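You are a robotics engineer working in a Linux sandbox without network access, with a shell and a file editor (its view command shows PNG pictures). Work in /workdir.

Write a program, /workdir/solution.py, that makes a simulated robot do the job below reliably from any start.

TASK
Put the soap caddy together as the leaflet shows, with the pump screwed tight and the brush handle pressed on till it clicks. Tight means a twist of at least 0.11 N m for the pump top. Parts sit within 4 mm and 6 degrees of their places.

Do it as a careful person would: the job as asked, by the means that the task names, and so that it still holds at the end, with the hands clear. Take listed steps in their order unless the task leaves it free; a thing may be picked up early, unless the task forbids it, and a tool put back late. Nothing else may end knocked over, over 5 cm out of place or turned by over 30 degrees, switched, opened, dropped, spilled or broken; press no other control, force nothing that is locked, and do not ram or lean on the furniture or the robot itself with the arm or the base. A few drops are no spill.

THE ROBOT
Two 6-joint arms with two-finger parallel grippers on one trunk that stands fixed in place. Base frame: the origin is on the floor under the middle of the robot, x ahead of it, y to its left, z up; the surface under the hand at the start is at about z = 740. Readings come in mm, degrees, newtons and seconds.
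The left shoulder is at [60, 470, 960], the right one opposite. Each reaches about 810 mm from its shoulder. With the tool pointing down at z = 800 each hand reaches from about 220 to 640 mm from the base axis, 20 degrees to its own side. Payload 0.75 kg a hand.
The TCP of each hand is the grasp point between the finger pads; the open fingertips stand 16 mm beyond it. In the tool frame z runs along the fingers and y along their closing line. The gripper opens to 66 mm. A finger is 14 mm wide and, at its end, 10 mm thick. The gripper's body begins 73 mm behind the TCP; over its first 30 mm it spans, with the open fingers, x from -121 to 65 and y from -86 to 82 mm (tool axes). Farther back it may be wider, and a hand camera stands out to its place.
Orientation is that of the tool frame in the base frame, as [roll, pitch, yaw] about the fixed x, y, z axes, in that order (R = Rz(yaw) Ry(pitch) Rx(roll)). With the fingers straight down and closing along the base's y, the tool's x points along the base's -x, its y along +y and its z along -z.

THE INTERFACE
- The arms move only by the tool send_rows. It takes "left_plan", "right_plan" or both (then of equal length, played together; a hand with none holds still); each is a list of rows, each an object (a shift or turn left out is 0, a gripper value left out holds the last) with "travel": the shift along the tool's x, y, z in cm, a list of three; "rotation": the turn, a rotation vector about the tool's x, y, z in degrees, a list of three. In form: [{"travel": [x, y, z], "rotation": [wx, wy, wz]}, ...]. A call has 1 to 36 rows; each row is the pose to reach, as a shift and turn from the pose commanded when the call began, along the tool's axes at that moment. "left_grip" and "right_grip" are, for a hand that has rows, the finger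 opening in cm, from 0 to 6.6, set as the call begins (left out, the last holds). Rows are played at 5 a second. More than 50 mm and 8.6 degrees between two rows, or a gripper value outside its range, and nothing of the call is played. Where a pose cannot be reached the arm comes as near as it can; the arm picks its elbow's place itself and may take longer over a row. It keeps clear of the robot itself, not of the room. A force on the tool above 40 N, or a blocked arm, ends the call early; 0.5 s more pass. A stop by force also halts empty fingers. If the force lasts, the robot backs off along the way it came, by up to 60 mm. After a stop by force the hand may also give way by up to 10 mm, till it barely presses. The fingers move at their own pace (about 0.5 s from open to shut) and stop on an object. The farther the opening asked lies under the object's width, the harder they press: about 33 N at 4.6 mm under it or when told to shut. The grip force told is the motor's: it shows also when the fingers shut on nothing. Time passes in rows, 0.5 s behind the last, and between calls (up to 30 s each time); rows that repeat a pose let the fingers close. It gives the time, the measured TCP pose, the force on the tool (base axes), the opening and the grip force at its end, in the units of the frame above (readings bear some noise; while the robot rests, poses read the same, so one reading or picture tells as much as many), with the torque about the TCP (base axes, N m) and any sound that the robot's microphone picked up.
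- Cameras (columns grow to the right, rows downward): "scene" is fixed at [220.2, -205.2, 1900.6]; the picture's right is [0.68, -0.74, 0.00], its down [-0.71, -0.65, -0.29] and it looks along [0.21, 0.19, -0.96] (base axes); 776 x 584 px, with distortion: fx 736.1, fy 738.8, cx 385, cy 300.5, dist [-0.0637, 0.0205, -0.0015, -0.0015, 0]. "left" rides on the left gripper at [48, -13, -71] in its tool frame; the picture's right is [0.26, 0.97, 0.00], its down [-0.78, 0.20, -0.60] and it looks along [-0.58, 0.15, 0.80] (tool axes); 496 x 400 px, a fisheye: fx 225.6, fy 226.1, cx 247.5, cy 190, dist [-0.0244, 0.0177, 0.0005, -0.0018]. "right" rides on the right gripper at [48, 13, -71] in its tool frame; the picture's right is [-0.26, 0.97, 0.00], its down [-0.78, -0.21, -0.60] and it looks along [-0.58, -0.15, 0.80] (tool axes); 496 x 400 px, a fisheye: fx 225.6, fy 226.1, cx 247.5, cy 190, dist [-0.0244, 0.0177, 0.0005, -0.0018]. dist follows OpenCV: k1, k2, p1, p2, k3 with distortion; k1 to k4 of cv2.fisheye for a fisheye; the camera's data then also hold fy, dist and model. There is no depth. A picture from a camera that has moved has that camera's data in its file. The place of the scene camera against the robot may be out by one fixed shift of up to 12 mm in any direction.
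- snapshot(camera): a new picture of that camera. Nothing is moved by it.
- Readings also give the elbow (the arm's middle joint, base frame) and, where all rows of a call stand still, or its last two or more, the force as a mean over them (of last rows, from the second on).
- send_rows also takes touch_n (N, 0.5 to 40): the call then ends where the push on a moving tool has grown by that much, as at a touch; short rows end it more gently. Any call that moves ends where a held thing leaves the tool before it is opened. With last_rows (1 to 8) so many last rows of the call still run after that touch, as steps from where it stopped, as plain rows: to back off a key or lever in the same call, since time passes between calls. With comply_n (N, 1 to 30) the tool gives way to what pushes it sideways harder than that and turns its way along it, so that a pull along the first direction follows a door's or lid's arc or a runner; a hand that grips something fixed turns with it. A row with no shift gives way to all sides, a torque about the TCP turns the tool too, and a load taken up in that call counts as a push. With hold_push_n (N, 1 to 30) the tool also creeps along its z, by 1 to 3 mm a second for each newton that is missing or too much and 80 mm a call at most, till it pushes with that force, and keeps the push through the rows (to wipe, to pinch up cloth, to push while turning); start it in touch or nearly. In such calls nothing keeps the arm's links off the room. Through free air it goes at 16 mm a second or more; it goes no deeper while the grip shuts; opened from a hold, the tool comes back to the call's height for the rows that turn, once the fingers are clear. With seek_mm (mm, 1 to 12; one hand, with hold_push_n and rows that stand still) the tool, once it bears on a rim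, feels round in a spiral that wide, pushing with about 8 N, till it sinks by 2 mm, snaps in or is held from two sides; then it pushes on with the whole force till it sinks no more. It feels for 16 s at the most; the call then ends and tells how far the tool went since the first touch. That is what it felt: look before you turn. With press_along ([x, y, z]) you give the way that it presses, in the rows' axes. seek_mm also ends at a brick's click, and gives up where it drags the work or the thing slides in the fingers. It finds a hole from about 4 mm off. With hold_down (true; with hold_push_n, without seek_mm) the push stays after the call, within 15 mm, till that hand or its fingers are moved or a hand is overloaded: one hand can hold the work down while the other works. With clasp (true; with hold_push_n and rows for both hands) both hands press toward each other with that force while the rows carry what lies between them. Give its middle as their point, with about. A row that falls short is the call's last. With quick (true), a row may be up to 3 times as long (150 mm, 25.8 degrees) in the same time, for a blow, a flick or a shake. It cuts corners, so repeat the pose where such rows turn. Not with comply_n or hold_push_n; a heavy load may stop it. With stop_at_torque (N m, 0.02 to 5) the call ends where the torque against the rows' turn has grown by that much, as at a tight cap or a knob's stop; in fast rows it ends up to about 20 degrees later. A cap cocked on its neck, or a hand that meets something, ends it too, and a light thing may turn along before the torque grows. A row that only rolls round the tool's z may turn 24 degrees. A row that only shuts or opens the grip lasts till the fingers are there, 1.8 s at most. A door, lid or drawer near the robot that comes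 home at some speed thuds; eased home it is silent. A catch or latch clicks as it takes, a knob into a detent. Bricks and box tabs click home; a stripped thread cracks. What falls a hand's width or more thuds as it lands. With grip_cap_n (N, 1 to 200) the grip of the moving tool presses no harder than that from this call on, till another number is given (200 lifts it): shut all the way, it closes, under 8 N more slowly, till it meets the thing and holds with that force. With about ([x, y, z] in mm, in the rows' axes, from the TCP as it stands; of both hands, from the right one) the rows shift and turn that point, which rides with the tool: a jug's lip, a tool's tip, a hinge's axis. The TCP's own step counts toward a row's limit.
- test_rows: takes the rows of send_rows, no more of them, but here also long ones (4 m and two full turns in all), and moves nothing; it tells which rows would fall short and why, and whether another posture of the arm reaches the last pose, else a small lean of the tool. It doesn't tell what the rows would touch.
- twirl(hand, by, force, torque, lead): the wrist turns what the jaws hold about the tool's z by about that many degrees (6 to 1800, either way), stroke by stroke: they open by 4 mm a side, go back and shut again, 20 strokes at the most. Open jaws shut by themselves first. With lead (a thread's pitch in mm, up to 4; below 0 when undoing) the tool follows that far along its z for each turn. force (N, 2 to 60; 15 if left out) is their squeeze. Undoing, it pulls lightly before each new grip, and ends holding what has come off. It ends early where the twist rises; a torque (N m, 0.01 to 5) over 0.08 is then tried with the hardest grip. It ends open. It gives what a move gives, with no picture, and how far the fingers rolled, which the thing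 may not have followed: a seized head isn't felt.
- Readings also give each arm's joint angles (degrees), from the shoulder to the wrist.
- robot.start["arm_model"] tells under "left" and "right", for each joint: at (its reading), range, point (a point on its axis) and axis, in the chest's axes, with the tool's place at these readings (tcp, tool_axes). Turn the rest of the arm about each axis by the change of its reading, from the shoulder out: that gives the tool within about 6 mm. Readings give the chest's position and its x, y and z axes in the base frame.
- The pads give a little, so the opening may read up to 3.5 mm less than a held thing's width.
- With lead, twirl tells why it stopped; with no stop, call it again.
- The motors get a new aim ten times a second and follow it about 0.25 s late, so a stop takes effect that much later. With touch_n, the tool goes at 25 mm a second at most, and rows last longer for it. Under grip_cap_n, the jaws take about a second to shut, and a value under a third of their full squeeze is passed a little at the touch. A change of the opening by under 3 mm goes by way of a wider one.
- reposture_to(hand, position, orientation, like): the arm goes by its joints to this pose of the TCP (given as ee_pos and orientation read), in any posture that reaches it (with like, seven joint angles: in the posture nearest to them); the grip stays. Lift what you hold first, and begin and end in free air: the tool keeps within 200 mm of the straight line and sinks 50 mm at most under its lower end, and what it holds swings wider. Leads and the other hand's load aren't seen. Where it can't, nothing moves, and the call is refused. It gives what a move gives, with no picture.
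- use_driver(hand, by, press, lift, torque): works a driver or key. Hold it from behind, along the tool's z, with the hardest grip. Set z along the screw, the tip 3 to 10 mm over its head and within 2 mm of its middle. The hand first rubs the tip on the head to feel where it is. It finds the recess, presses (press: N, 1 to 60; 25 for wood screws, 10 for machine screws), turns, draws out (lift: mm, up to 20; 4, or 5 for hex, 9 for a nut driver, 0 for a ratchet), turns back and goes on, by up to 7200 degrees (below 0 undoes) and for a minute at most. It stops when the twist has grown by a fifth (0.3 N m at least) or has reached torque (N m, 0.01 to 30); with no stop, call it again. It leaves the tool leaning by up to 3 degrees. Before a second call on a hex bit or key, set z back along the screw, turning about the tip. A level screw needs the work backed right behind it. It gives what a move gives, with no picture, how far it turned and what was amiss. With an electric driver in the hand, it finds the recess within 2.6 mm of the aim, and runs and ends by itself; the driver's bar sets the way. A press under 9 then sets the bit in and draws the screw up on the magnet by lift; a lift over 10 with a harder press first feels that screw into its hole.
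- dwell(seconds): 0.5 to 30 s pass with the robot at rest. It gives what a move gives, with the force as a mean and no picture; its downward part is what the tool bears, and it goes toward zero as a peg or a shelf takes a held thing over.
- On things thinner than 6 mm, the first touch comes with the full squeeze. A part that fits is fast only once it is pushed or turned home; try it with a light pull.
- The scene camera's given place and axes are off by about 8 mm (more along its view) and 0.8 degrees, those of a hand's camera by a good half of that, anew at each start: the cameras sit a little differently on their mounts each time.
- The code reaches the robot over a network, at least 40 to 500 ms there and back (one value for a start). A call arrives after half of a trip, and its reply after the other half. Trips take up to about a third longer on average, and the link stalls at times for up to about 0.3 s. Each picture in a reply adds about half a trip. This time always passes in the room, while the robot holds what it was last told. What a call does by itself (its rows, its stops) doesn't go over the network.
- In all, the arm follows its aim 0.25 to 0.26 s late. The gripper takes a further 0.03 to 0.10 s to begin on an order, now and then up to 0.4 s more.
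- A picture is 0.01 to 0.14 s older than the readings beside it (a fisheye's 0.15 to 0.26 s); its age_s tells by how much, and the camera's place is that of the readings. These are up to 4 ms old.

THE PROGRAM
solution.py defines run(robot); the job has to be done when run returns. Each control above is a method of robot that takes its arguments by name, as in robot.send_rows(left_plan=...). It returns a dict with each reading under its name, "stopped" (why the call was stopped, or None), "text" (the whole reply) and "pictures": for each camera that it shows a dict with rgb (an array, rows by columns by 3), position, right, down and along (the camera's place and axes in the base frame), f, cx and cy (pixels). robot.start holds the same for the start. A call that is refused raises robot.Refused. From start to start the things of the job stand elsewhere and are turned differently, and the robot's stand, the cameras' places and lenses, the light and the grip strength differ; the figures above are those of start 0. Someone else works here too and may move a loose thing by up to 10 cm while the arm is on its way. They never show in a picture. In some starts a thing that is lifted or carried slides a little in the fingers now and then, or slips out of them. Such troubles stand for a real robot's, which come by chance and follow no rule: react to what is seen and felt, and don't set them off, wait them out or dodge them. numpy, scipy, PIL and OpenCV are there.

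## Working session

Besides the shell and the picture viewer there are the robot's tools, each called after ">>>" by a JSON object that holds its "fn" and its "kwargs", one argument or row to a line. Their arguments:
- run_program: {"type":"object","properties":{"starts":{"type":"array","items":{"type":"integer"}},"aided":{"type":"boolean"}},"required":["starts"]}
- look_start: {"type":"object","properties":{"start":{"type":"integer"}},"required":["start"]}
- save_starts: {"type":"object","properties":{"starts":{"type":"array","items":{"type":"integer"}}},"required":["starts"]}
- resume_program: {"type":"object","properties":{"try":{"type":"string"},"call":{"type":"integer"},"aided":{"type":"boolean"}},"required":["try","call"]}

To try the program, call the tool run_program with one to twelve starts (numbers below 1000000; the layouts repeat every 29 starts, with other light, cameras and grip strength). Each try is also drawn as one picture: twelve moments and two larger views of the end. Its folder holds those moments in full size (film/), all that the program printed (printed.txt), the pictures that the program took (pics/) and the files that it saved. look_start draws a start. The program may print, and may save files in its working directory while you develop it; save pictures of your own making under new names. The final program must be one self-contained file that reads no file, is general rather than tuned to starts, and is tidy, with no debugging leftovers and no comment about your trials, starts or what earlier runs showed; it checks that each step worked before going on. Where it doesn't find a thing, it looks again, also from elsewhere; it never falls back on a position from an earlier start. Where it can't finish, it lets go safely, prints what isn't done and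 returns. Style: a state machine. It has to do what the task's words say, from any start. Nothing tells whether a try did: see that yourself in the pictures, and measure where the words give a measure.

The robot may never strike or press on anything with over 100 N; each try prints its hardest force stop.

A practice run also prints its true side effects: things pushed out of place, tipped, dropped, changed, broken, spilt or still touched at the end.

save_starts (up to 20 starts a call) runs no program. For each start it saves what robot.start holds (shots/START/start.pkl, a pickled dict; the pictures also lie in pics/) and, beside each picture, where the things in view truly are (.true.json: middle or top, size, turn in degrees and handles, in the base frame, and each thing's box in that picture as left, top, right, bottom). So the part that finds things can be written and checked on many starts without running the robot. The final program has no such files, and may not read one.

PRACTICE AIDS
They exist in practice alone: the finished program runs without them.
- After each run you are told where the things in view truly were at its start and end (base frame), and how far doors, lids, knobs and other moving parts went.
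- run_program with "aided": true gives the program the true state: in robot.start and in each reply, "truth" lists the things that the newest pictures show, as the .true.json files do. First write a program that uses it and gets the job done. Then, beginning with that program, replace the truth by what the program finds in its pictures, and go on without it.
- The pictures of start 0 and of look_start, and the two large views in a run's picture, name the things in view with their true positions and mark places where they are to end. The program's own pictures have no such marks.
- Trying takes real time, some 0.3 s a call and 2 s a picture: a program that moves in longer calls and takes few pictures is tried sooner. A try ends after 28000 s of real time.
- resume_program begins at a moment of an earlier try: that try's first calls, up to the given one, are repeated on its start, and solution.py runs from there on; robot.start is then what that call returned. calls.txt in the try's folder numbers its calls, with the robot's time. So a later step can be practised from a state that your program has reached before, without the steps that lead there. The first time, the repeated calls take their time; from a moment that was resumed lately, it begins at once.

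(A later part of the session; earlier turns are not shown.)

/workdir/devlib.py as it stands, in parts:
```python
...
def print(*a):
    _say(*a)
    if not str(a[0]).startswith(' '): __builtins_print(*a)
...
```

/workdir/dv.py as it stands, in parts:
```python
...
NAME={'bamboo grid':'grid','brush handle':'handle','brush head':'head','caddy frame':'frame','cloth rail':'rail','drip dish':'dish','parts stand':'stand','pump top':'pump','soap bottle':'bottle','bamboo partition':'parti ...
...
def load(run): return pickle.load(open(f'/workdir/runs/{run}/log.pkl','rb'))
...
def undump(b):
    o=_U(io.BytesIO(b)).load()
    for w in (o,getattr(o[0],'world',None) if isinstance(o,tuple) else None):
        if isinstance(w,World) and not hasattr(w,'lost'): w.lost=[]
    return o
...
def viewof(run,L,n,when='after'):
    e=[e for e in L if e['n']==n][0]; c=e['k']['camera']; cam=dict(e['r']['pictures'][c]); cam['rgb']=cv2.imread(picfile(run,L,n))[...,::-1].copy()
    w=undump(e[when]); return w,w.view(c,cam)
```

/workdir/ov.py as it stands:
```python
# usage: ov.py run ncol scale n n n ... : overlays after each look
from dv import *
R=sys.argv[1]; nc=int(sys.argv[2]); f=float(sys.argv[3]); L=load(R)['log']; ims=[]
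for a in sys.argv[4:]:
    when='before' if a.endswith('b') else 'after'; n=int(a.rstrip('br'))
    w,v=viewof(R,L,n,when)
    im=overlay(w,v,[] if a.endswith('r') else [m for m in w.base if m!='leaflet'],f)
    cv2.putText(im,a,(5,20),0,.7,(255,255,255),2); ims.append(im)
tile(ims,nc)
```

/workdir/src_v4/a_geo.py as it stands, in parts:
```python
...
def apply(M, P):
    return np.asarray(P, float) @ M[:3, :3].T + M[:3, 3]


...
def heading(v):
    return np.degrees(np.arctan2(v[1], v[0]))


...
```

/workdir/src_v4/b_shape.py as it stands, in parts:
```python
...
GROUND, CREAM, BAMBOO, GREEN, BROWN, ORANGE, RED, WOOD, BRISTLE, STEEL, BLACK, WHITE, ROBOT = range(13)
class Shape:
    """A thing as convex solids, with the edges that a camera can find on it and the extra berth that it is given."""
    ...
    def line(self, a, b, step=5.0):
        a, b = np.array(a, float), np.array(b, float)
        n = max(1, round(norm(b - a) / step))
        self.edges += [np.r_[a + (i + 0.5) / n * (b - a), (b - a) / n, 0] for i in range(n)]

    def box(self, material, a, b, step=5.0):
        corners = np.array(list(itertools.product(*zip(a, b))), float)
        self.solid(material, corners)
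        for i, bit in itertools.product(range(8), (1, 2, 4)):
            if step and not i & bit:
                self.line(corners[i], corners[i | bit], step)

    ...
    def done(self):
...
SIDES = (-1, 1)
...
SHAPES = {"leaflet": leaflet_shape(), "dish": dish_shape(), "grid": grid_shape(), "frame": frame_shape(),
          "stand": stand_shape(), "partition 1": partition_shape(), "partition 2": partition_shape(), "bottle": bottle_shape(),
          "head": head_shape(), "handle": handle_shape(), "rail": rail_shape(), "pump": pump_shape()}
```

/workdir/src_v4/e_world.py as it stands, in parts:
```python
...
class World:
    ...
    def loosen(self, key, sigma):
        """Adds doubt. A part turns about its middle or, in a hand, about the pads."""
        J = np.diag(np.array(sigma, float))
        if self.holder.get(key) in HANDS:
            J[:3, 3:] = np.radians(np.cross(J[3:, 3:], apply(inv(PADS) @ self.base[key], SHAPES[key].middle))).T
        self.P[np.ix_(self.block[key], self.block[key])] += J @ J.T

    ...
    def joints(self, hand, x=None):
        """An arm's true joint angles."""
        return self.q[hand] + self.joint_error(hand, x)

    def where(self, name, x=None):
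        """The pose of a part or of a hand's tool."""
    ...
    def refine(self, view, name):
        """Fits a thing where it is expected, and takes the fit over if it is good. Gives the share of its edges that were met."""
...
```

```bash
cd /workdir; export OMP_NUM_THREADS=1 OPENBLAS_NUM_THREADS=1; cat > t.py <<'E'
from dv import *
for R,a,b in (('037_start116',24,50),('037_start124',26,50),('037_start129',26,50)):
  print(R)
  for e in load(R)['log']:
    if a<=e['n']<=b and e['name']=='send_rows':
        r=e['r']; h='left' if 'left_plan' in e['k'] else 'right'
        t=[(t['centre'],t.get('tilt')) for t in r.get('truth',[]) if t['name']=='bamboo grid']
        print('   ',e['n'],h[0],len(e['k'][h+'_plan']),r[h+'_wrist_force'],r[h+'_ee_pos'],r[h+'_gripper_width'],t,r.get('heard'))
E
python t.py
```

```text
037_start116
    25 l 8 [-4.8, 3.8, 1.2] [482.2, 15.3, 762.7] 66.2 [([488.0, 7.0, 744.0], 0)] None
    26 l 4 [-4.7, 4.3, 1.5] [480.1, 9.6, 749.1] 66.2 [([488.0, 7.0, 744.0], 0)] None
    27 l 1 [-3.4, 3.5, 2.1] [481.1, 8.2, 749.5] 56.7 [([487.0, 6.0, 744.0], 0)] None
    28 l 6 [5.4, -3.7, -3.5] [480.6, 10.1, 781.2] 56.7 [([486.0, 8.0, 776.0], 1)] None
    30 l 11 [4.2, -4.1, -2.2] [346.1, 9.3, 815.0] 56.7 [([351.0, 6.0, 809.0], 0)] None
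    31 r 20 [-2.4, -2.4, 1.5] [380.8, -69.3, 859.9] 66.1 [([350.0, 6.0, 810.0], 0)] None
    34 l 5 [0.5, 0.7, 1.2] [344.9, 11.5, 789.0] 56.7 [([351.0, 9.0, 783.0], 1)] None
    35 l 8 [0.8, -1.5, 0.3] [345.1, 10.8, 783.0] 56.7 [([352.0, 8.0, 777.0], 1)] None
    38 l 8 [-1.0, 0.2, 1.1] [344.8, 11.7, 779.6] 56.7 [([351.0, 9.0, 774.0], 1)] None
    39 l 8 [-0.4, 0.6, 1.1] [344.9, 12.1, 779.2] 56.7 [([351.0, 9.0, 773.0], 1)] None
    40 l 8 [-0.3, -1.3, 0.9] [345.4, 10.7, 780.5] 56.7 [([352.0, 8.0, 774.0], 1)] None
    41 l 5 [-3.6, 5.7, 5.0] [344.8, 11.1, 765.1] 56.9 [([351.0, 8.0, 754.0], 1)] None
    42 l 2 [-1.2, 3.1, 8.0] [345.2, 9.9, 764.4] 56.9 [([352.0, 8.0, 754.0], 0)] None
    43 l 5 [-1.3, 1.0, 2.6] [345.1, 10.2, 764.3] 56.9 [([352.0, 8.0, 754.0], 0)] None
    46 l 1 [-1.5, 1.0, 0.2] [345.0, 10.4, 764.3] 56.9 [([352.0, 8.0, 754.0], 0)] None
    47 l 1 [-2.0, 1.8, -1.0] [345.1, 10.2, 764.7] 56.9 [([352.0, 8.0, 755.0], 0)] None
    48 l 1 [-1.2, 1.4, 0.6] [345.4, 9.6, 765.7] 66.1 [([352.0, 8.0, 754.0], 0)] None
    49 l 9 [2.2, -3.8, -2.4] [351.2, 30.9, 816.0] 66.1 [([352.0, 8.0, 754.0], 0)] None
037_start124
    26 l 8 [2.1, -1.5, 1.0] [503.1, 180.8, 767.7] 65.9 [([500.0, 186.0, 744.0], 0)] None
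    27 l 4 [1.6, -0.2, 6.1] [501.3, 182.0, 755.1] 65.8 [([500.0, 186.0, 744.0], 0)] None
    28 l 1 [0.3, 0.5, 7.5] [500.9, 180.7, 755.0] 57.1 [([499.0, 185.0, 744.0], 0)] None
    29 l 6 [2.0, -0.9, -3.6] [500.4, 181.3, 789.1] 57.1 [([498.0, 185.0, 778.0], 0)] None
    31 l 17 [0.4, -0.2, 0.5] [309.8, 147.7, 823.3] 57.1 [([306.0, 155.0, 810.0], 0)] None
    32 r 24 [-3.3, -3.3, 1.0] [407.2, 2.8, 854.9] 66.1 [([305.0, 156.0, 809.0], 0)] None
    35 l 5 [0.3, 0.5, 1.3] [310.0, 148.0, 792.9] 57.1 [([307.0, 156.0, 780.0], 1)] None
    36 l 8 [0.6, -0.8, 1.0] [309.8, 145.6, 789.1] 57.1 [([307.0, 154.0, 776.0], 1)] None
    39 l 8 [0.2, -0.3, 0.0] [308.9, 145.4, 786.8] 57.1 [([307.0, 154.0, 769.0], 1)] None
    40 l 8 [0.2, 0.2, 0.9] [308.7, 145.6, 787.3] 57.1 [([307.0, 154.0, 770.0], 1)] None
    41 l 8 [0.6, -1.4, 2.4] [309.2, 145.9, 787.9] 57.1 [([307.0, 154.0, 770.0], 1)] None
    42 l 5 [-1.2, 0.1, 6.0] [308.1, 145.4, 771.6] 57.1 [([306.0, 154.0, 754.0], 0)] None
    43 l 2 [-3.5, 3.0, 10.0] [308.3, 145.2, 771.4] 57.1 [([307.0, 154.0, 754.0], 0)] None
    44 l 5 [-0.9, 0.9, 12.1] [308.5, 145.0, 771.4] 57.1 [([307.0, 154.0, 754.0], 0)] None
    47 l 1 [0.3, -0.7, 1.3] [308.6, 145.0, 771.4] 57.1 [([307.0, 154.0, 754.0], 0)] None
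    48 l 1 [1.0, -0.7, -1.3] [308.4, 145.1, 771.5] 57.1 [([307.0, 154.0, 754.0], 0)] None
    49 l 1 [1.3, -2.9, -1.2] [308.8, 144.0, 771.1] 66.1 [([307.0, 154.0, 754.0], 0)] None
    50 l 9 [-0.4, -1.6, -2.4] [310.0, 137.9, 826.3] 66.1 [([307.0, 154.0, 754.0], 0)] None
037_start129
    26 r 8 [-5.0, -3.5, 1.4] [512.4, -80.8, 772.2] 66.3 [([513.0, -71.0, 744.0], 0)] None
    27 r 4 [-4.8, -5.2, 2.0] [513.8, -75.9, 757.9] 66.3 [([513.0, -71.0, 744.0], 0)] None
    28 r 1 [-0.8, -1.5, 2.5] [514.5, -74.5, 758.1] 57.2 [([514.0, -70.0, 744.0], 0)] None
    29 r 6 [5.9, 4.8, -2.2] [515.8, -73.3, 794.3] 57.2 [([515.0, -69.0, 780.0], 0)] None
    31 r 30 [-0.6, -1.9, -0.1] [376.3, -91.3, 822.4] 57.2 [([375.0, -91.0, 809.0], 1)] None
    32 l 31 [1.0, -0.1, 2.1] [316.5, 74.9, 824.2] 66.0 [([374.0, -92.0, 807.0], 1)] None
    35 r 5 [1.3, 0.6, 0.9] [374.1, -91.3, 796.0] 57.2 [([373.0, -90.0, 782.0], 1)] None
    36 r 8 [-0.3, -1.2, 1.1] [374.5, -91.8, 789.8] 57.2 [([374.0, -91.0, 776.0], 0)] None
    39 r 6 [-3.2, -3.0, 1.2] [375.8, -91.2, 772.7] 57.2 [([375.0, -91.0, 759.0], 0)] None
    40 r 2 [-2.5, -4.2, 0.6] [374.9, -91.4, 768.9] 57.2 [([374.0, -91.0, 755.0], 0)] None
    41 r 5 [-1.1, -1.2, 0.3] [374.4, -91.4, 768.1] 57.2 [([374.0, -91.0, 754.0], 0)] None
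    44 r 1 [1.3, 1.5, -0.8] [374.5, -91.7, 768.2] 57.2 [([374.0, -91.0, 754.0], 0)] None
    45 r 1 [-0.1, -1.1, -0.9] [374.6, -91.6, 768.3] 57.2 [([374.0, -91.0, 755.0], 0)] None
    46 r 1 [-0.2, -0.2, -1.1] [374.9, -91.7, 768.5] 66.2 [([374.0, -91.0, 754.0], 0)] None
    47 r 9 [0.0, 1.0, -2.9] [379.7, -76.3, 822.3] 66.2 [([374.0, -91.0, 754.0], 0)] None
```

```bash
cd /workdir; export OMP_NUM_THREADS=1 OPENBLAS_NUM_THREADS=1; cat > t.py <<'E'
from dv import *
def mk(step,x0=0):
    s=Shape(); s.box(BAMBOO,(-100,-28.9,0),(100,28.9,8))
    if step:
        for x in np.arange(-5+x0,6,step)*17.2:
            for u in SIDES: s.line((x+u*2.1,-22,8),(x+u*2.1,22,8))
    return s.done()
V={'none':mk(0),'all':mk(1),'half':mk(2)}
import os
for R in ('037_start116','037_start124','037_start125','037_start86','037_start117'):
    L=load(R)['log']; E=[e for e in L if 'after' in e and 'grid' in e['first']][:14]
    for e in E[2:]:
        T={NAME.get(t['name']):np.array(t['centre']) for t in e['r']['truth'] if 'centre' in t}
        if 'grid' not in T or 'dish' not in T: continue
        o=''
        for k,s in V.items():
            SHAPES['grid']=s
            w,v=viewof(R,L,e['n'],'before'); w.loosen('grid',[2,1,2,1,1,1]); w.refine(v,'dish'); sh=w.refine(v,'grid')
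            d=apply(w.where('grid'),s.middle)-apply(w.where('dish'),SHAPES['dish'].middle)-(T['grid']-T['dish'])
            o+=f' | {k} {sh:.2f} {d.round(0)+0}'
        print(R[9:],e['n'],v.camera[0],w.holder['grid'],T['grid'][2],o)
E
python t.py
```

```text
116 24 l None 744.0  | none 0.97 [2. 1. 1.] | all 0.73 [ 1. -1. -2.] | half 0.86 [2. 0. 1.]
116 29 l left 776.0  | none 0.95 [1. 2. 1.] | all 0.78 [-1. -6. -5.] | half 0.70 [ 1.  0. -1.]
116 32 l left 811.0  | none 0.89 [1. 2. 0.] | all 0.74 [ 0. -4. -5.] | half 0.75 [ 0. -3. -4.]
116 33 r left 811.0  | none 0.97 [-1.  1. -3.] | all 0.80 [ 0. -1.  0.] | half 0.90 [-1. -1. -3.]
116 36 l left 777.0  | none 0.85 [-1.  0.  0.] | all 0.72 [-2. -4. -4.] | half 0.74 [-2. -4. -4.]
116 37 r left 777.0  | none 0.97 [0. 0. 0.] | all 0.83 [ 1. -1.  1.] | half 0.87 [-1. -1. -2.]
116 50 l dish 754.0  | none 0.92 [1. 0. 7.] | all 0.76 [2. 4. 6.] | half 0.83 [-2. -7.  0.]
116 51 r dish 754.0  | none 0.92 [ 0.  0. 11.] | all 0.77 [ 1.  1. 10.] | half 0.83 [ 1.  0. 11.]
116 55 r dish 754.0  | none 0.94 [ 0. -2.  6.] | all 0.79 [ 0. -3.  8.] | half 0.86 [ 0. -2.  8.]
116 57 r dish 754.0  | none 0.90 [1. 3. 9.] | all 0.76 [ 0. -3.  8.] | half 0.78 [1. 4. 9.]
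116 59 r dish 754.0  | none 0.90 [1. 3. 8.] | all 0.71 [2. 7. 7.] | half 0.77 [1. 3. 7.]
116 71 l dish 754.0  | none 0.93 [ 1.  2. 10.] | all 0.80 [1. 2. 9.] | half 0.84 [1. 2. 9.]
124 24 l None 744.0  | none 1.00 [-1.  1.  0.] | all 0.77 [ 1.  0. -1.] | half 0.85 [1. 0. 0.]
124 30 l left 779.0  | none 1.00 [ 0.  1. -1.] | all 0.77 [ 2.  0. -1.] | half 0.87 [ 3.  0. -1.]
124 33 l left 809.0  | none 0.97 [1. 0. 0.] | all 0.80 [ -2.  -5. -14.] | half 0.87 [ 1. -3. -1.]
124 34 r left 809.0  | none 0.98 [ 0. -1.  0.] | all 0.92 [ 0. -1.  0.] | half 0.94 [ 0. -1.  0.]
124 37 l left 776.0  | none 0.95 [ 1. -1.  0.] | all 0.75 [ 1. -5.  0.] | half 0.87 [ 1. -3. -1.]
124 38 r left 776.0  | none 0.99 [ 1. -1.  0.] | all 0.95 [ 1. -1.  0.] | half 0.96 [ 1. -1.  0.]
124 51 l dish 754.0  | none 0.96 [-2.  2.  4.] | all 0.76 [-1.  1.  8.] | half 0.87 [-1.  5.  7.]
124 52 r dish 754.0  | none 0.99 [-1. -2. -1.] | all 0.91 [-1. -3. -1.] | half 0.93 [-1. -4. -1.]
125 24 l None 744.0  | none 1.00 [ 0. -1.  0.] | all 0.74 [ 0. -1.  0.] | half 0.84 [ 0. -1.  0.]
125 30 l left 778.0  | none 0.99 [ 0. -1.  0.] | all 0.81 [ -2.  -5. -11.] | half 0.86 [ 0. -4.  0.]
125 33 l left 811.0  | none 0.94 [-1.  0.  0.] | all 0.78 [ -3.  -5. -13.] | half 0.84 [-1. -3. -1.]
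125 34 r left 811.0  | none 0.96 [0. 1. 0.] | all 0.91 [-1.  1.  0.] | half 0.92 [-1.  1.  0.]
125 37 l left 777.0  | none 0.93 [ 0.  0. -1.] | all 0.73 [ 0. -2. -1.] | half 0.80 [ 0.  6. -1.]
125 38 r left 777.0  | none 0.93 [ 1.  1. -1.] | all 0.88 [ 1. -3. -1.] | half 0.92 [0. 1. 0.]
125 49 l dish 754.0  | none 0.94 [-2.  1.  3.] | all 0.69 [-2.  2.  3.] | half 0.76 [-2.  1.  4.]
125 50 r dish 754.0  | none 0.94 [-1. -1.  0.] | all 0.89 [-1. -3.  0.] | half 0.89 [-1. -3.  0.]
86 63 l None 744.0  | none 1.00 [0. 0. 0.] | all 0.80 [-1.  0.  0.] | half 0.87 [-1.  0.  1.]
86 68 l left 775.0  | none 1.00 [ 0. -1.  0.] | all 0.69 [-3.  0. -5.] | half 0.86 [ 0. -1.  1.]
86 72 l left 813.0  | none 0.98 [-1. -1. -1.] | all 0.88 [  2.  -2. -15.] | half 0.91 [  2.  -2. -15.]
86 73 r left 813.0  | none 0.98 [ 0.  0. -1.] | all 0.82 [ 0.  0. -1.] | half 0.89 [ 0.  0. -1.]
86 76 l left 776.0  | none 0.98 [ 1. -3.  1.] | all 0.78 [ 1. -2.  2.] | half 0.87 [ 0. -5.  1.]
86 77 r left 776.0  | none 0.95 [ 0. -4. -1.] | all 0.84 [ 0. -4. -1.] | half 0.88 [ 0. -4. -1.]
86 90 l dish 754.0  | none 0.99 [0. 0. 1.] | all 0.83 [0. 3. 2.] | half 0.89 [ 0. -2.  0.]
86 91 r dish 754.0  | none 0.84 [-1.  0.  0.] | all 0.63 [0. 0. 1.] | half 0.76 [0. 2. 0.]
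117 47 l None 744.0  | none 1.00 [0. 0. 0.] | all 0.78 [0. 0. 0.] | half 0.86 [0. 0. 0.]
117 52 l left 777.0  | none 1.00 [-1.  0. -1.] | all 0.71 [ 0. -3. -5.] | half 0.74 [ 0.  7. -1.]
117 56 l left 807.0  | none 0.99 [ 0. -1.  1.] | all 0.66 [1. 0. 1.] | half 0.89 [ 1. -3.  0.]
117 57 r left 807.0  | none 0.98 [1. 0. 0.] | all 0.92 [ 1. -1.  0.] | half 0.95 [ 1. -1.  0.]
117 60 l left 771.0  | none 0.98 [ 1. -1. -1.] | all 0.77 [0. 1. 2.] | half 0.83 [0. 1. 2.]
117 61 r left 771.0  | none 0.97 [ 0. -2.  0.] | all 0.91 [ 0. -1.  0.] | half 0.95 [ 0. -2.  0.]
117 74 l dish 754.0  | none 0.94 [1. 0. 9.] | all 0.79 [1. 0. 8.] | half 0.82 [1. 0. 8.]
117 75 r dish 754.0  | none 0.94 [ 0. -1.  0.] | all 0.82 [0. 0. 0.] | half 0.91 [ 0. -2.  0.]
```

```bash
cd /workdir; export OMP_NUM_THREADS=1 OPENBLAS_NUM_THREADS=1; sed -n '/ wind pump/,/approach head/p' runs/037_start79/trace.txt | cut -c1-150 | sed -e 's/\(look [0-9]* [a-z]*\) [0-9.]*s \(pump [^ ]*\).*/\1 \2/' | grep -v -E ' (recover|choose) ' | head -150 | tail -110; grep inspect runs/037_start79/trace.txt | cut -c1-100
```

```text
281 stroke pump t=610 real=1129
    arrive [ 0.7  0.2 -0.3] [ -1.1   7.  -13.    2.1   8.3   1.2]
   look 291 right pump 0.67/7
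   adopt pump [0.65] [0. 0. 0. 0. 0. 0.]
   adopt pump [0.65, 0.85, 0.69, 0.8, 0.86] [-0.4  1.2 -0.   0.4  0.4 18. ]
  twists [0.02, 0.05, -0.01] [-5.0, -6.0, -0.5] [ -2.3  -0.1  45.3   0.1   1.2 140.7]
291 stroke pump t=630 real=1155
    arrive [-4.2 13.5 39.3] [  8.4 -21.6 -32.5   8.3  12.8   3.8]
    arrive [-5.8 14.1 39.5] [  9.5 -25.7 -24.8   9.8   8.4   8.2]
    arrive [-7.9 14.6 39.1] [ 12.1 -29.7 -16.4   7.6   4.2   8.8]
In stroke: the right arm is held up
299 wind pump t=653 real=1179
   look 301 right pump 0.65/3
   adopt pump [0.62] [0. 0. 0. 0. 0. 0.]
   adopt pump [0.62, 0.88, 0.77, 0.67, 0.68] [-3.8 -4.6  1.1 -1.4  1.2 46.7]
301 stroke pump t=656 real=1187
    arrive [ 0.6 -0.5 -2.2] [-1.7  3.8 -3.1  2.7  1.4  0.2]
   look 311 right pump 0.87/3
  twists [0.05, 0.02, 0.04] [-3.2, -5.2, -1.3] [-0.1 -0.6 43.7 -0.6 -0.2  9. ]
311 stroke pump t=675 real=1208
   look 320 right pump 0.71/4
   adopt pump [0.78] [0. 0. 0. 0. 0. 0.]
   adopt pump [0.77, 0.93, 0.77, 0.81, 0.62] [-0.7  0.9 -0.2  0.6  0.1 58.2]
  twists [0.07, 0.08, 0.05] [-4.7, -6.3, -1.2] [  -0.3   -1.3   42.1   -0.4   -0.8 -120. ]
320 stroke pump t=694 real=1235
    arrive [13.7 -8.1  6.7] [-12.5  -5.2  -2.7  -8.7  -1.   -2.7]
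    arrive [ 1.3 -0.1  9.7] [ 1.2 -6.7 -5.5 -6.5  6.   2.5]
    arrive [10.4 -6.6  7. ] [-10.   -7.4   1.1  -6.   -1.5  -2.2]
In stroke: the right arm is held up
328 wind pump t=717 real=1260
   look 330 right pump 0.62/3
   adopt pump [0.63] [0. 0. 0. 0. 0. 0.]
   adopt pump [0.63, 0.89, 0.63, 0.76, 0.72] [-4.4 -0.8  1.3 -0.   1.6 66.8]
330 stroke pump t=718 real=1266
    arrive [-0.   0.1 -2. ] [ 0.9  5.3 -6.5 -2.4  4.   2. ]
   look 340 right pump 0.93/2
  twists [0.01, 0.05, 0.04] [-4.2, -5.6, -1.0] [  0.4  -0.6  41.6   0.2   0.1 131.9]
340 stroke pump t=740 real=1291
    arrive [-7.2 14.9 39.4] [  9.3 -30.6 -14.7  14.5   1.2   4.7]
    arrive [-7.8 14.4 39.1] [ 10.  -32.6 -10.5  13.    0.2   3.3]
    arrive [-8.5 12.9 39.2] [  9.6 -36.3  -3.6  13.4  -0.1   0.3]
In stroke: the right arm is held up
348 wind pump t=759 real=1316
   look 350 right pump 0.64/4
   adopt pump [0.63] [0. 0. 0. 0. 0. 0.]
   adopt pump [0.64, 0.76, 0.91, 0.7, 0.74] [-1.4  1.8  0.7 -1.1  1.1 58.4]
350 stroke pump t=763 real=1323
   look 359 right pump 0.92/2
  twists [0.03, 0.04, 0.04] [-4.0, -5.4, -0.9] [-1.  -0.5 40.1 -0.2  0.2 14.9]
359 stroke pump t=780 real=1347
    arrive [6.3 0.5 9.4] [-4.9 -7.  -4.3  0.8 -4.9  4.6]
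    arrive [3.8 0.8 9.7] [ -2.4 -12.    4.9  -0.5  -8.6   3.4]
    arrive [2.2 1.6 9.6] [-0.8 -8.1 -2.6  0.1 -1.5  1.6]
In stroke: the right arm is held up
367 wind pump t=800 real=1374
   look 369 right pump 0.65/4
   adopt pump [0.67] [0. 0. 0. 0. 0. 0.]
   adopt pump [0.67, 0.86, 0.83, 0.68, 0.66] [ 6.7  2.9  0.8 -0.4 -1.9 96. ]
369 stroke pump t=802 real=1382
    arrive [ 1.2 -2.  -2.1] [-2.4 -0.3  4.7  1.1 -2.1 -4. ]
    arrive [-0.7  0.3 -2.9] [ 0.4  1.4  2.8  0.8 -3.  -0.2]
   look 380 right pump 0.88/4
  twists [0.11, 0.0, 0.21] [-1.3, -2.8, -1.6] [ -0.4   0.2  38.5   0.    0.3 -68.3]
380 stroke pump t=826 real=1413
    arrive [18.8 -3.8 37. ] [-12.9 -29.5 -12.3 -11.5  -2.7  -2.5]
    arrive [20.7 -3.8 36.3] [-14.  -28.7 -12.4 -12.2  -6.1  -1.4]
    arrive [26.9 -8.7 33.9] [-21.2 -28.6  -8.  -13.5 -10.3  -2.3]
In stroke: the right arm is held up
388 wind pump t=846 real=1440
   look 390 right pump 0.67/1
   adopt pump [0.69] [0. 0. 0. 0. 0. 0.]
   adopt pump [0.7, 0.89, 0.7, 0.72, 0.69] [ 0.1  1.8  0.9  0.9 -1.2 71.4]
390 stroke pump t=848 real=1449
   look 399 right pump 0.93/2
  twists [0.05, 0.13, 0.12] [-2.1, -4.7, -2.1] [   0.9   -0.1   38.8   -0.2   -0.4 -171.1]
399 stroke pump t=867 real=1473
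    arrive [ 0.8 -0.8 -0.5] [-0.6 -1.2  3.1 -1.6 -2.2 -0.6]
   look 409 right pump 0.66/0
   adopt pump [0.68] [0. 0. 0. 0. 0. 0.]
   adopt pump [0.68, 0.92, 0.75, 0.92, 0.75] [-0.2 -0.8 -0.4 -0.2  0.2 24.3]
  twists [0.13, 0.16, 0.15] [-3.9, -5.3, -0.5] [-0.3 -1.2 38.4 -0.3  0.2 34.8]
409 face pump t=888 real=1502
  face 184.44323420980237 [ 0.6  2.  -0. ]
   look 416 right pump 0.88/2
  face -0.28111520447390603 [-1.3 -2.5 -0. ]
    arrive [ 5.4 -1.6 10.7] [-3.1 -8.7 -3.3 -6.   1.   7.3]
    arrive [ 4.9 -1.5 10.4] [ -4.3 -11.    1.6  -1.1  -2.    0.2]
    arrive [-1.8  1.9 10.2] [  2.2 -10.1   0.3   0.8   2.7   2.7]
In face: the right arm is held up
424 wind pump t=929 real=1544
   look 426 right pump 0.60/4
   adopt pump [0.66] [0. 0. 0. 0. 0. 0.]
   adopt pump [0.66, 0.85, 0.57, 0.61, 0.65] [  4.   -0.3   0.3   0.3   0.5 128. ]
426 face pump t=932 real=1555
  face 127.68401504184067 [-1.2 -2.4 -0. ]
   look 433 right pump 0.85/2
  face 0.022027805910241227 [-0.5  2.5 -0. ]
    arrive [ 0.5 -2.  -1.2] [-2.5 -3.3  8.7  2.6 -3.7 -0.2]
    arrive [-0.8  0.3 -4.5] [ 1.3  3.2  2.3 -1.5 -3.3  2.8]
    arrive [-0.2  1.  -2.1] [ 2.1  4.  -3.8 -3.9  0.1  2.4]
   look 443 right pump 0.83/3
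  face -7.920971056536388 [ 1.4  1.3 -0. ]
   look 450 right pump 0.82/2
  face -4.018120458149141 [ 0.1  0.8 -0. ]
   look 457 right pump 0.76/3
  face -1.2841750794750197 [ 1.8  2.8 -0. ]
   look 464 right pump 0.83/2
  face -4.317897121521284 [ 1.1  2.3 -0. ]
   look 471 right pump 0.75/2
472 approach head t=1006 real=1642 right cost 2.2 z [ 0.  0. -1.] at [ 0.  0. 48.] w 9.2 to frame False
599 inspect rail t=1258 real=2010
  inspect 2.1187865043614096 [-0.3 -0.5 -0. ] {'grid': array([ 0.6, -0.6, -0.2, -0.1,  0.3, -0. ]), 
```

```bash
cd /workdir; export OMP_NUM_THREADS=1 OPENBLAS_NUM_THREADS=1; cat > t.py <<'E'
from dv import *
R='037_start79'; L=load(R)['log']
for e in L:
    if 278<=e['n']<=475:
        T={NAME.get(t['name']):t for t in e['r'].get('truth',[]) if 'centre' in t}
        if 'pump' not in T: continue
        p=T['pump']
        if 'after' in e:
            w=undump(e['after']); b=undump(e['before'])
            print(e['n'],'LOOK true',p['centre'],p['yaw'],p['tilt'],'bottle',T.get('bottle',{}).get('centre'),'est before',round(heading(b.where('pump')[:3,0])),'after',round(heading(w.where('pump')[:3,0])),w.where('pump')[:3,3].round(0),'q',w.joints('right').round(0))
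        elif e['name']=='send_rows' and e['n']<330:
            r=e['r']; print('   ',e['n'],len(e['k'].get('right_plan',[])),p['yaw'],r['right_ee_pos'],r['right_wrist_force'],r['right_joint angles'][-1],r['right_gripper_width'])
E
python t.py; python ov.py 037_start79 3 1.25 291 301 311 320 416 471
```

```text
    278 1 -8.0 [415.5, -6.1, 894.3] [-2.0, -2.6, -0.4] -114.9 47.9
    279 1 -8.0 [415.8, -5.2, 898.7] [-3.7, -6.2, -0.5] -114.9 48.1
    280 12 13.0 [411.7, -9.7, 924.7] [0.6, 0.7, 1.2] -114.5 65.9
281 LOOK true [409.0, -24.0, 855.0] 13.0 0 bottle [407.0, -14.0, 813.0] est before -104 after -105 [414.  -1. 804.] q [  53.   46.   43.    0.   82. -112.]
    282 16 13.0 [413.4, -18.3, 878.9] [-2.5, -2.3, 0.0] -51.8 48.1
    283 8 13.0 [412.9, -15.5, 880.0] [0.1, -0.3, 0.9] -51.5 48.1
    284 1 13.0 [413.3, -15.1, 879.5] [-4.8, -7.5, 0.5] -51.4 29.2
    285 8 -40.0 [412.0, -15.5, 877.0] [-0.2, -1.1, 21.8] 3.0 29.2
    286 8 -103.0 [411.1, -15.0, 876.4] [0.6, 1.6, 15.8] 65.6 29.2
    287 8 -158.0 [412.2, -14.5, 871.5] [-3.7, -4.6, 12.3] 128.3 28.7
    288 1 -159.0 [412.7, -14.1, 873.6] [-3.4, -4.9, -0.8] 128.5 28.7
    289 1 -158.0 [412.4, -14.4, 869.8] [1.4, 3.0, -0.3] 128.6 47.5
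    290 3 -158.0 [413.0, -13.7, 880.6] [-5.0, -6.0, -0.5] 128.5 47.5
291 LOOK true [403.0, -4.0, 854.0] -158.0 0 bottle [407.0, -14.0, 813.0] est before -168 after -177 [412.  -6. 803.] q [ 53.  60.  27.  -0.  95. 131.]
    292 30 -103.0 [409.2, -3.7, 917.6] [-7.2, -8.8, 25.7] -60.4 48.2
    293 10 -108.0 [408.5, -1.2, 917.0] [-1.1, 3.5, 34.9] -60.2 48.2
    294 10 -110.0 [406.9, -0.6, 917.1] [-1.2, 3.5, 33.4] -59.7 47.7
    295 10 -110.0 [404.9, -0.1, 916.8] [-8.4, -6.5, 27.2] -59.6 48.0
    297 2 -111.0 [405.2, 0.9, 917.7] [2.7, 3.6, 5.7] -59.9 47.8
    298 1 -111.0 [405.2, 1.4, 917.7] [4.5, 6.6, 5.6] -59.9 47.7
    299 4 -111.0 [403.8, -0.5, 931.3] [-3.9, -6.0, -1.6] -59.9 47.7
    300 11 -111.0 [413.8, -16.8, 928.5] [0.1, 0.4, 1.0] -60.6 66.0
301 LOOK true [400.0, -5.0, 854.0] -111.0 0 bottle [410.0, -8.0, 813.0] est before -159 after -159 [413.  -7. 803.] q [ 52.  48.  40.   0.  87. -59.]
    302 14 -111.0 [412.9, -9.0, 881.1] [-5.6, -6.9, -1.0] -106.9 47.7
    303 8 -111.0 [414.9, -11.0, 877.4] [1.5, 1.1, 2.1] -106.9 47.7
    304 1 -111.0 [414.8, -11.2, 876.3] [-4.2, -5.0, 1.4] -106.6 29.0
    305 8 -164.0 [414.3, -11.3, 873.1] [-3.5, -3.6, 19.5] -51.9 29.0
    306 8 135.0 [412.6, -11.5, 871.5] [2.4, 2.8, 17.1] 10.6 28.9
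    307 8 73.0 [412.9, -10.0, 870.8] [0.3, 0.7, 16.0] 73.1 28.9
    308 1 73.0 [413.2, -9.5, 871.6] [-4.6, -4.9, -1.5] 73.3 28.9
    309 1 73.0 [413.9, -9.0, 871.6] [0.2, -0.6, -0.2] 73.3 48.1
    310 1 73.0 [413.9, -9.0, 871.7] [-3.2, -5.2, -1.3] 73.3 48.1
311 LOOK true [419.0, -13.0, 852.0] 73.0 0 bottle [409.0, -10.0, 813.0] est before 68 after 70 [414.  -3. 802.] q [53. 60. 28. -0. 93. 76.]
    312 30 125.0 [412.4, -10.9, 878.1] [-1.3, -1.9, 0.3] -108.9 48.1
    313 1 115.0 [412.4, -10.7, 878.1] [-3.6, -5.2, 1.4] -108.9 28.4
    314 8 63.0 [411.5, -9.8, 874.6] [4.7, 6.9, 24.8] -54.4 28.9
    315 8 1.0 [413.1, -12.4, 874.2] [0.6, -0.6, 18.3] 8.1 28.3
    316 8 -62.0 [414.0, -13.1, 873.4] [-2.5, -5.0, 17.6] 70.9 28.3
    317 1 -62.0 [414.2, -12.6, 873.9] [-4.5, -4.9, -1.1] 71.0 28.3
    318 1 -62.0 [414.2, -12.3, 875.3] [-0.9, -1.4, -0.4] 71.0 47.9
    319 3 -62.0 [415.1, -11.8, 885.4] [-4.7, -6.3, -1.2] 70.9 47.9
320 LOOK true [399.0, -17.0, 851.0] -62.0 0 bottle [408.0, -12.0, 813.0] est before -110 after -119 [412.  -6. 801.] q [53. 59. 28. -0. 94. 73.]
    321 35 -3.0 [417.7, -14.6, 887.7] [-3.9, -6.3, 8.8] -157.4 47.8
    322 8 2.0 [426.3, -21.3, 882.7] [-1.3, -6.1, 16.2] -157.3 48.4
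    323 8 2.0 [414.1, -13.3, 885.6] [-0.6, -6.3, 20.9] -156.9 48.4
    324 8 4.0 [423.1, -19.8, 882.9] [-0.9, -8.7, 20.6] -157.3 48.7
    326 1 5.0 [424.1, -20.7, 883.0] [2.0, 2.5, 3.6] -157.3 47.6
    327 1 5.0 [425.6, -22.2, 882.3] [6.6, 6.7, 3.6] -157.3 48.6
    328 6 8.0 [424.3, -22.1, 909.5] [-5.0, -7.5, -1.2] -157.4 48.6
    329 6 7.0 [411.3, -12.7, 922.5] [5.8, 7.2, 1.4] -157.0 65.8
330 LOOK true [408.0, -19.0, 851.0] 7.0 0 bottle [406.0, -9.0, 813.0] est before -60 after -60 [413.  -5. 800.] q [  53.   49.   39.    0.   87. -155.]
340 LOOK true [404.0, 0.0, 850.0] -169.0 0 bottle [406.0, -10.0, 813.0] est before -174 after -169 [413.  -4. 800.] q [ 53.  59.  29.  -0.  94. 136.]
350 LOOK true [400.0, -9.0, 850.0] -110.0 0 bottle [410.0, -12.0, 813.0] est before -169 after -169 [413.  -4. 800.] q [ 53.  50.  38.   0.  88. -49.]
359 LOOK true [418.0, -17.0, 849.0] 73.0 0 bottle [408.0, -14.0, 813.0] est before 70 after 75 [412.  -8. 798.] q [53. 59. 25. -0. 97. 73.]
369 LOOK true [409.0, 2.0, 849.0] 170.0 0 bottle [407.0, -8.0, 813.0] est before 75 after 75 [412.  -8. 799.] q [  53.   48.   42.    0.   85. -112.]
380 LOOK true [403.0, -19.0, 848.0] -8.0 0 bottle [405.0, -9.0, 813.0] est before -9 after -8 [410.  -3. 797.] q [ 53.  58.  28.  -0.  96. 152.]
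390 LOOK true [415.0, -14.0, 848.0] 61.0 0 bottle [406.0, -9.0, 813.0] est before -8 after -8 [411.  -3. 797.] q [ 53.  49.  39.   0.  86. -29.]
399 LOOK true [397.0, -7.0, 847.0] -110.0 0 bottle [406.0, -11.0, 813.0] est before -117 after -111 [411.  -4. 797.] q [53. 58. 26. -1. 97. 79.]
409 LOOK true [418.0, -11.0, 847.0] 95.0 0 bottle [407.0, -12.0, 813.0] est before 69 after 71 [412.  -6. 797.] q [53. 58. 25.  0. 98. 72.]
416 LOOK true [399.0, -7.0, 847.0] -89.0 0 bottle [410.0, -7.0, 813.0] est before -89 after -90 [413.  -1. 797.] q [53. 58. 30. -0. 93. 52.]
426 LOOK true [415.0, -20.0, 847.0] 39.0 0 bottle [409.0, -12.0, 813.0] est before -90 after -90 [414.  -1. 797.] q [  53.   46.   46.   -0.   81. -127.]
433 LOOK true [398.0, -14.0, 847.0] -88.0 0 bottle [409.0, -13.0, 813.0] est before -90 after -90 [412.  -6. 797.] q [53. 58. 24. -0. 98. 52.]
443 LOOK true [397.0, -18.0, 847.0] -55.0 0 bottle [406.0, -12.0, 813.0] est before -90 after -97 [410.  -6. 797.] q [  53.   59.   26.   -0.   96. -127.]
450 LOOK true [399.0, -18.0, 847.0] -52.0 0 bottle [407.0, -12.0, 813.0] est before -89 after -93 [412.  -5. 797.] q [  53.   59.   26.    0.   95. -128.]
457 LOOK true [397.0, -20.0, 847.0] -53.0 0 bottle [405.0, -14.0, 813.0] est before -89 after -91 [411.  -7. 797.] q [  53.   59.   25.   -0.   97. -128.]
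464 LOOK true [397.0, -19.0, 847.0] -55.0 0 bottle [406.0, -13.0, 813.0] est before -89 after -94 [412.  -7. 797.] q [  53.   57.   28.    0.   95. -128.]
471 LOOK true [400.0, -15.0, 847.0] -54.0 0 bottle [408.0, -9.0, 813.0] est before -89 after -87 [414.  -2. 797.] q [  53.   59.   25.   -0.   96. -128.]
474 LOOK true [400.0, -15.0, 847.0] -54.0 0 bottle [408.0, -9.0, 813.0] est before -87 after -87 [413.  -2. 797.] q [ 26.   7. 112.   0.  60.  -4.]
```

View /workdir/v/a.png

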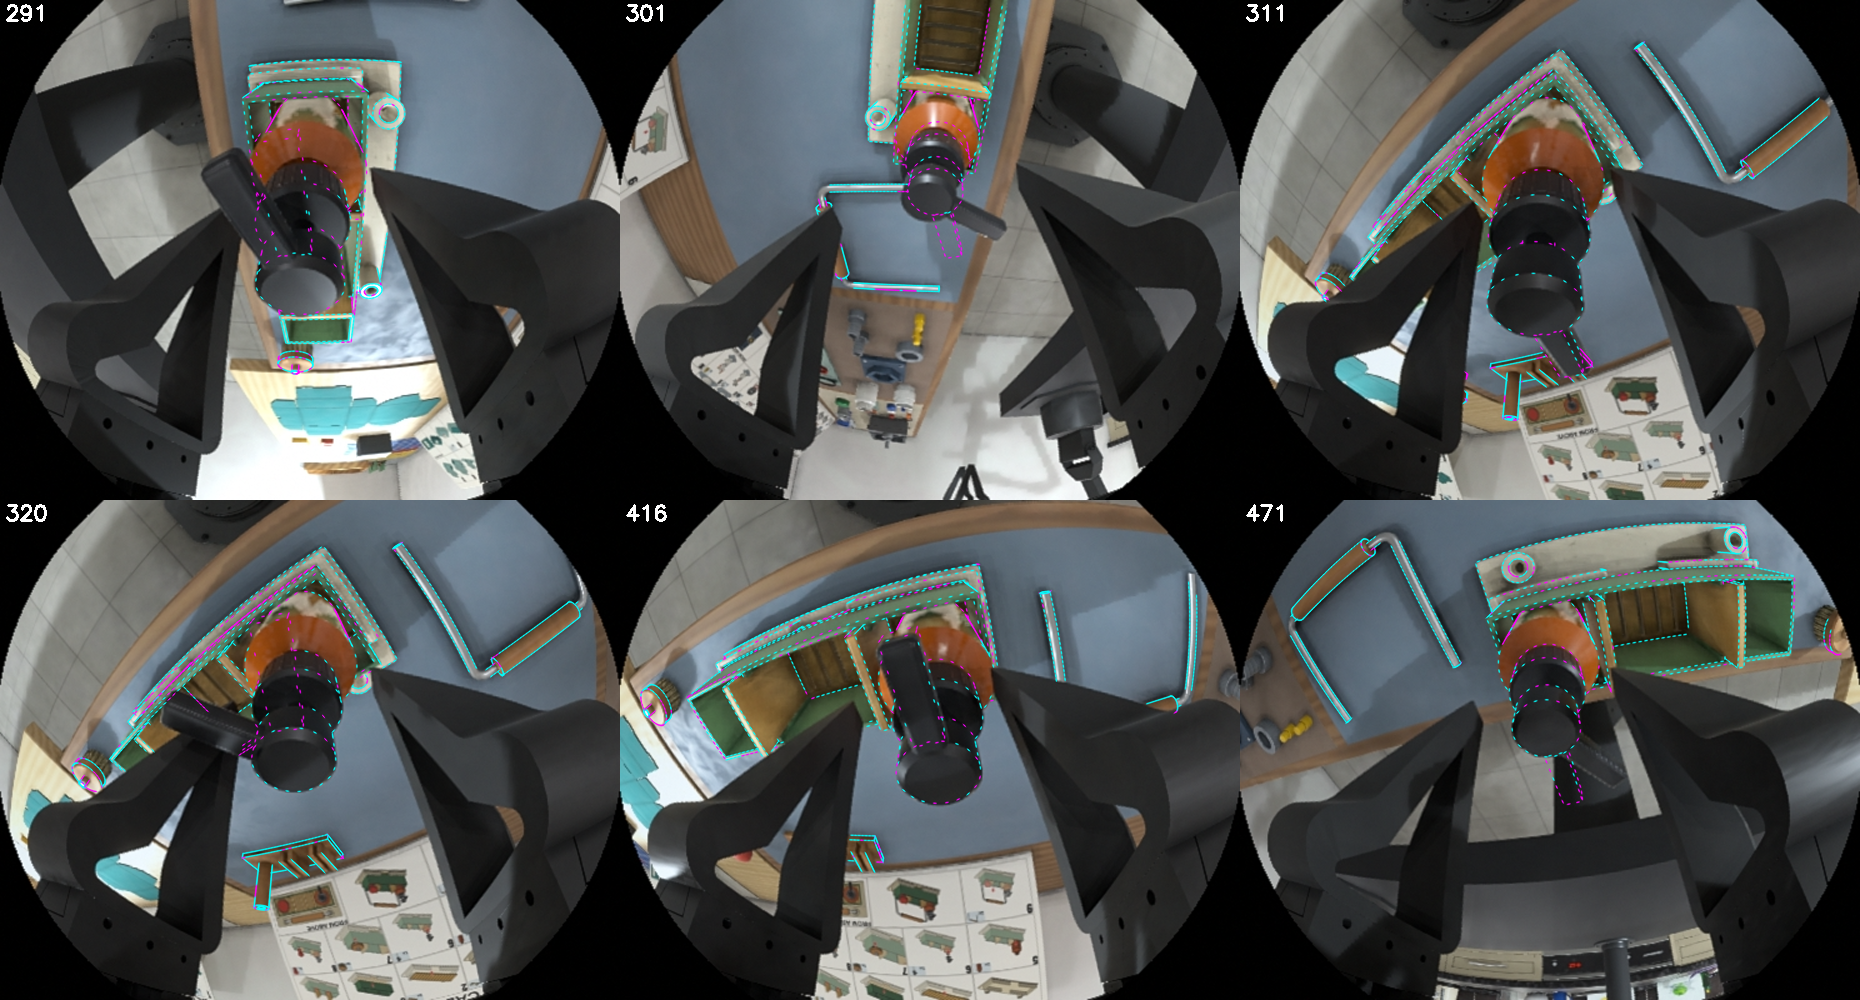

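```bash
cd /workdir; export OMP_NUM_THREADS=1 OPENBLAS_NUM_THREADS=1; grep -n -A22 'def pump_shape' src/b_shape.py; sed -n '1,128p' src/b_shape.py | grep -n "def \|\"\"\"" 
```

```text
238:def pump_shape():
239-    s = Shape()
240-    s.turned(WHITE, [(2.5, 0), (2.5, 57.4)])
241-    s.turned(BLACK, [(14.75, 57.4), (14.75, 75)])
242-    s.turned(STEEL, [(4.6, 75), (4.6, 89.9)])
243-    s.turned(BLACK, [(10.6, 89.9), (10.6, 100.3)])
244-    s.box(BLACK, (-3.7, -35.3, 94), (3.7, -10, 100.3), 4)
245-    for r, z in ((2.5, 0), (14.75, 57.4), (14.75, 75), (10.6, 89.9), (10.6, 100.3)):
246-        s.circle(r, z)
247-    return s.done()
248-
249-
250-def leaflet_shape():
251-    s = Shape(berth=6)
252-    corners = [(-210, 0, 2.5), (210, 0, 2.5), (210, 147, 263.5), (-210, 147, 263.5)]
253-    s.solid(CREAM, corners + [(x, y + 3, z) for x, y, z in corners])
254-    for a, b in zip(corners, corners[1:] + corners[:1]):
255-        s.line(a, b, 12)
256-    drawings = {GREEN: ([(18, 238), (30, 246), (79, 229), (69, 206), (18, 222)], [(-62, 52), (5, 38), (-4, 24), (-62, 40)],
257-                        [(3, 145), (68, 122), (59, 108), (3, 122)]),
258-                BAMBOO: ([(100, 22), (150, 22), (150, 51), (100, 51)], [(-90, 234), (-81, 242), (-19, 220), (-27, 211)]),
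259-                RED: ([(158, 27), (178, 27), (178, 47), (158, 47)],)}
260-    for material, outlines in drawings.items():
8:    """A thing as convex solids, with the edges that a camera can find on it and the extra berth that it is given."""
10:    def __init__(self, berth=0.0):
13:    def solid(self, material, corners):
20:    def line(self, a, b, step=5.0):
25:    def box(self, material, a, b, step=5.0):
32:    def circle(self, r, z, M=I4, smooth=False):
33:        """A round edge; a smooth one shows only where it is part of the outline."""
39:    def turned(self, material, profile, M=I4, step=4.0):
40:        """A convex body of revolution about M's z through the profile's (radius, height) pairs."""
49:    def done(self):
60:    def points(self):
61:        """Points along the edges of the solids, the farther apart the wider the berth."""
74:    def skin(self):
75:        """Points just under the surface, each followed by its material."""
87:    def samples(self, eye):
88:        """Points on the edges and on the round outlines seen from eye, the stretch each stands for, and which are smooth."""
104:    def cast(self, eye, rays):
105:        """How far unit rays from eye go till they meet the shape, and the material there. Solids of GROUND don't show."""
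117:    def distances(self, points):
118:        """A lower bound of each point's distance from the shape, below zero inside."""
121:    def gap(self, points, limit):
122:        """The least of those distances, and limit at the most."""
```

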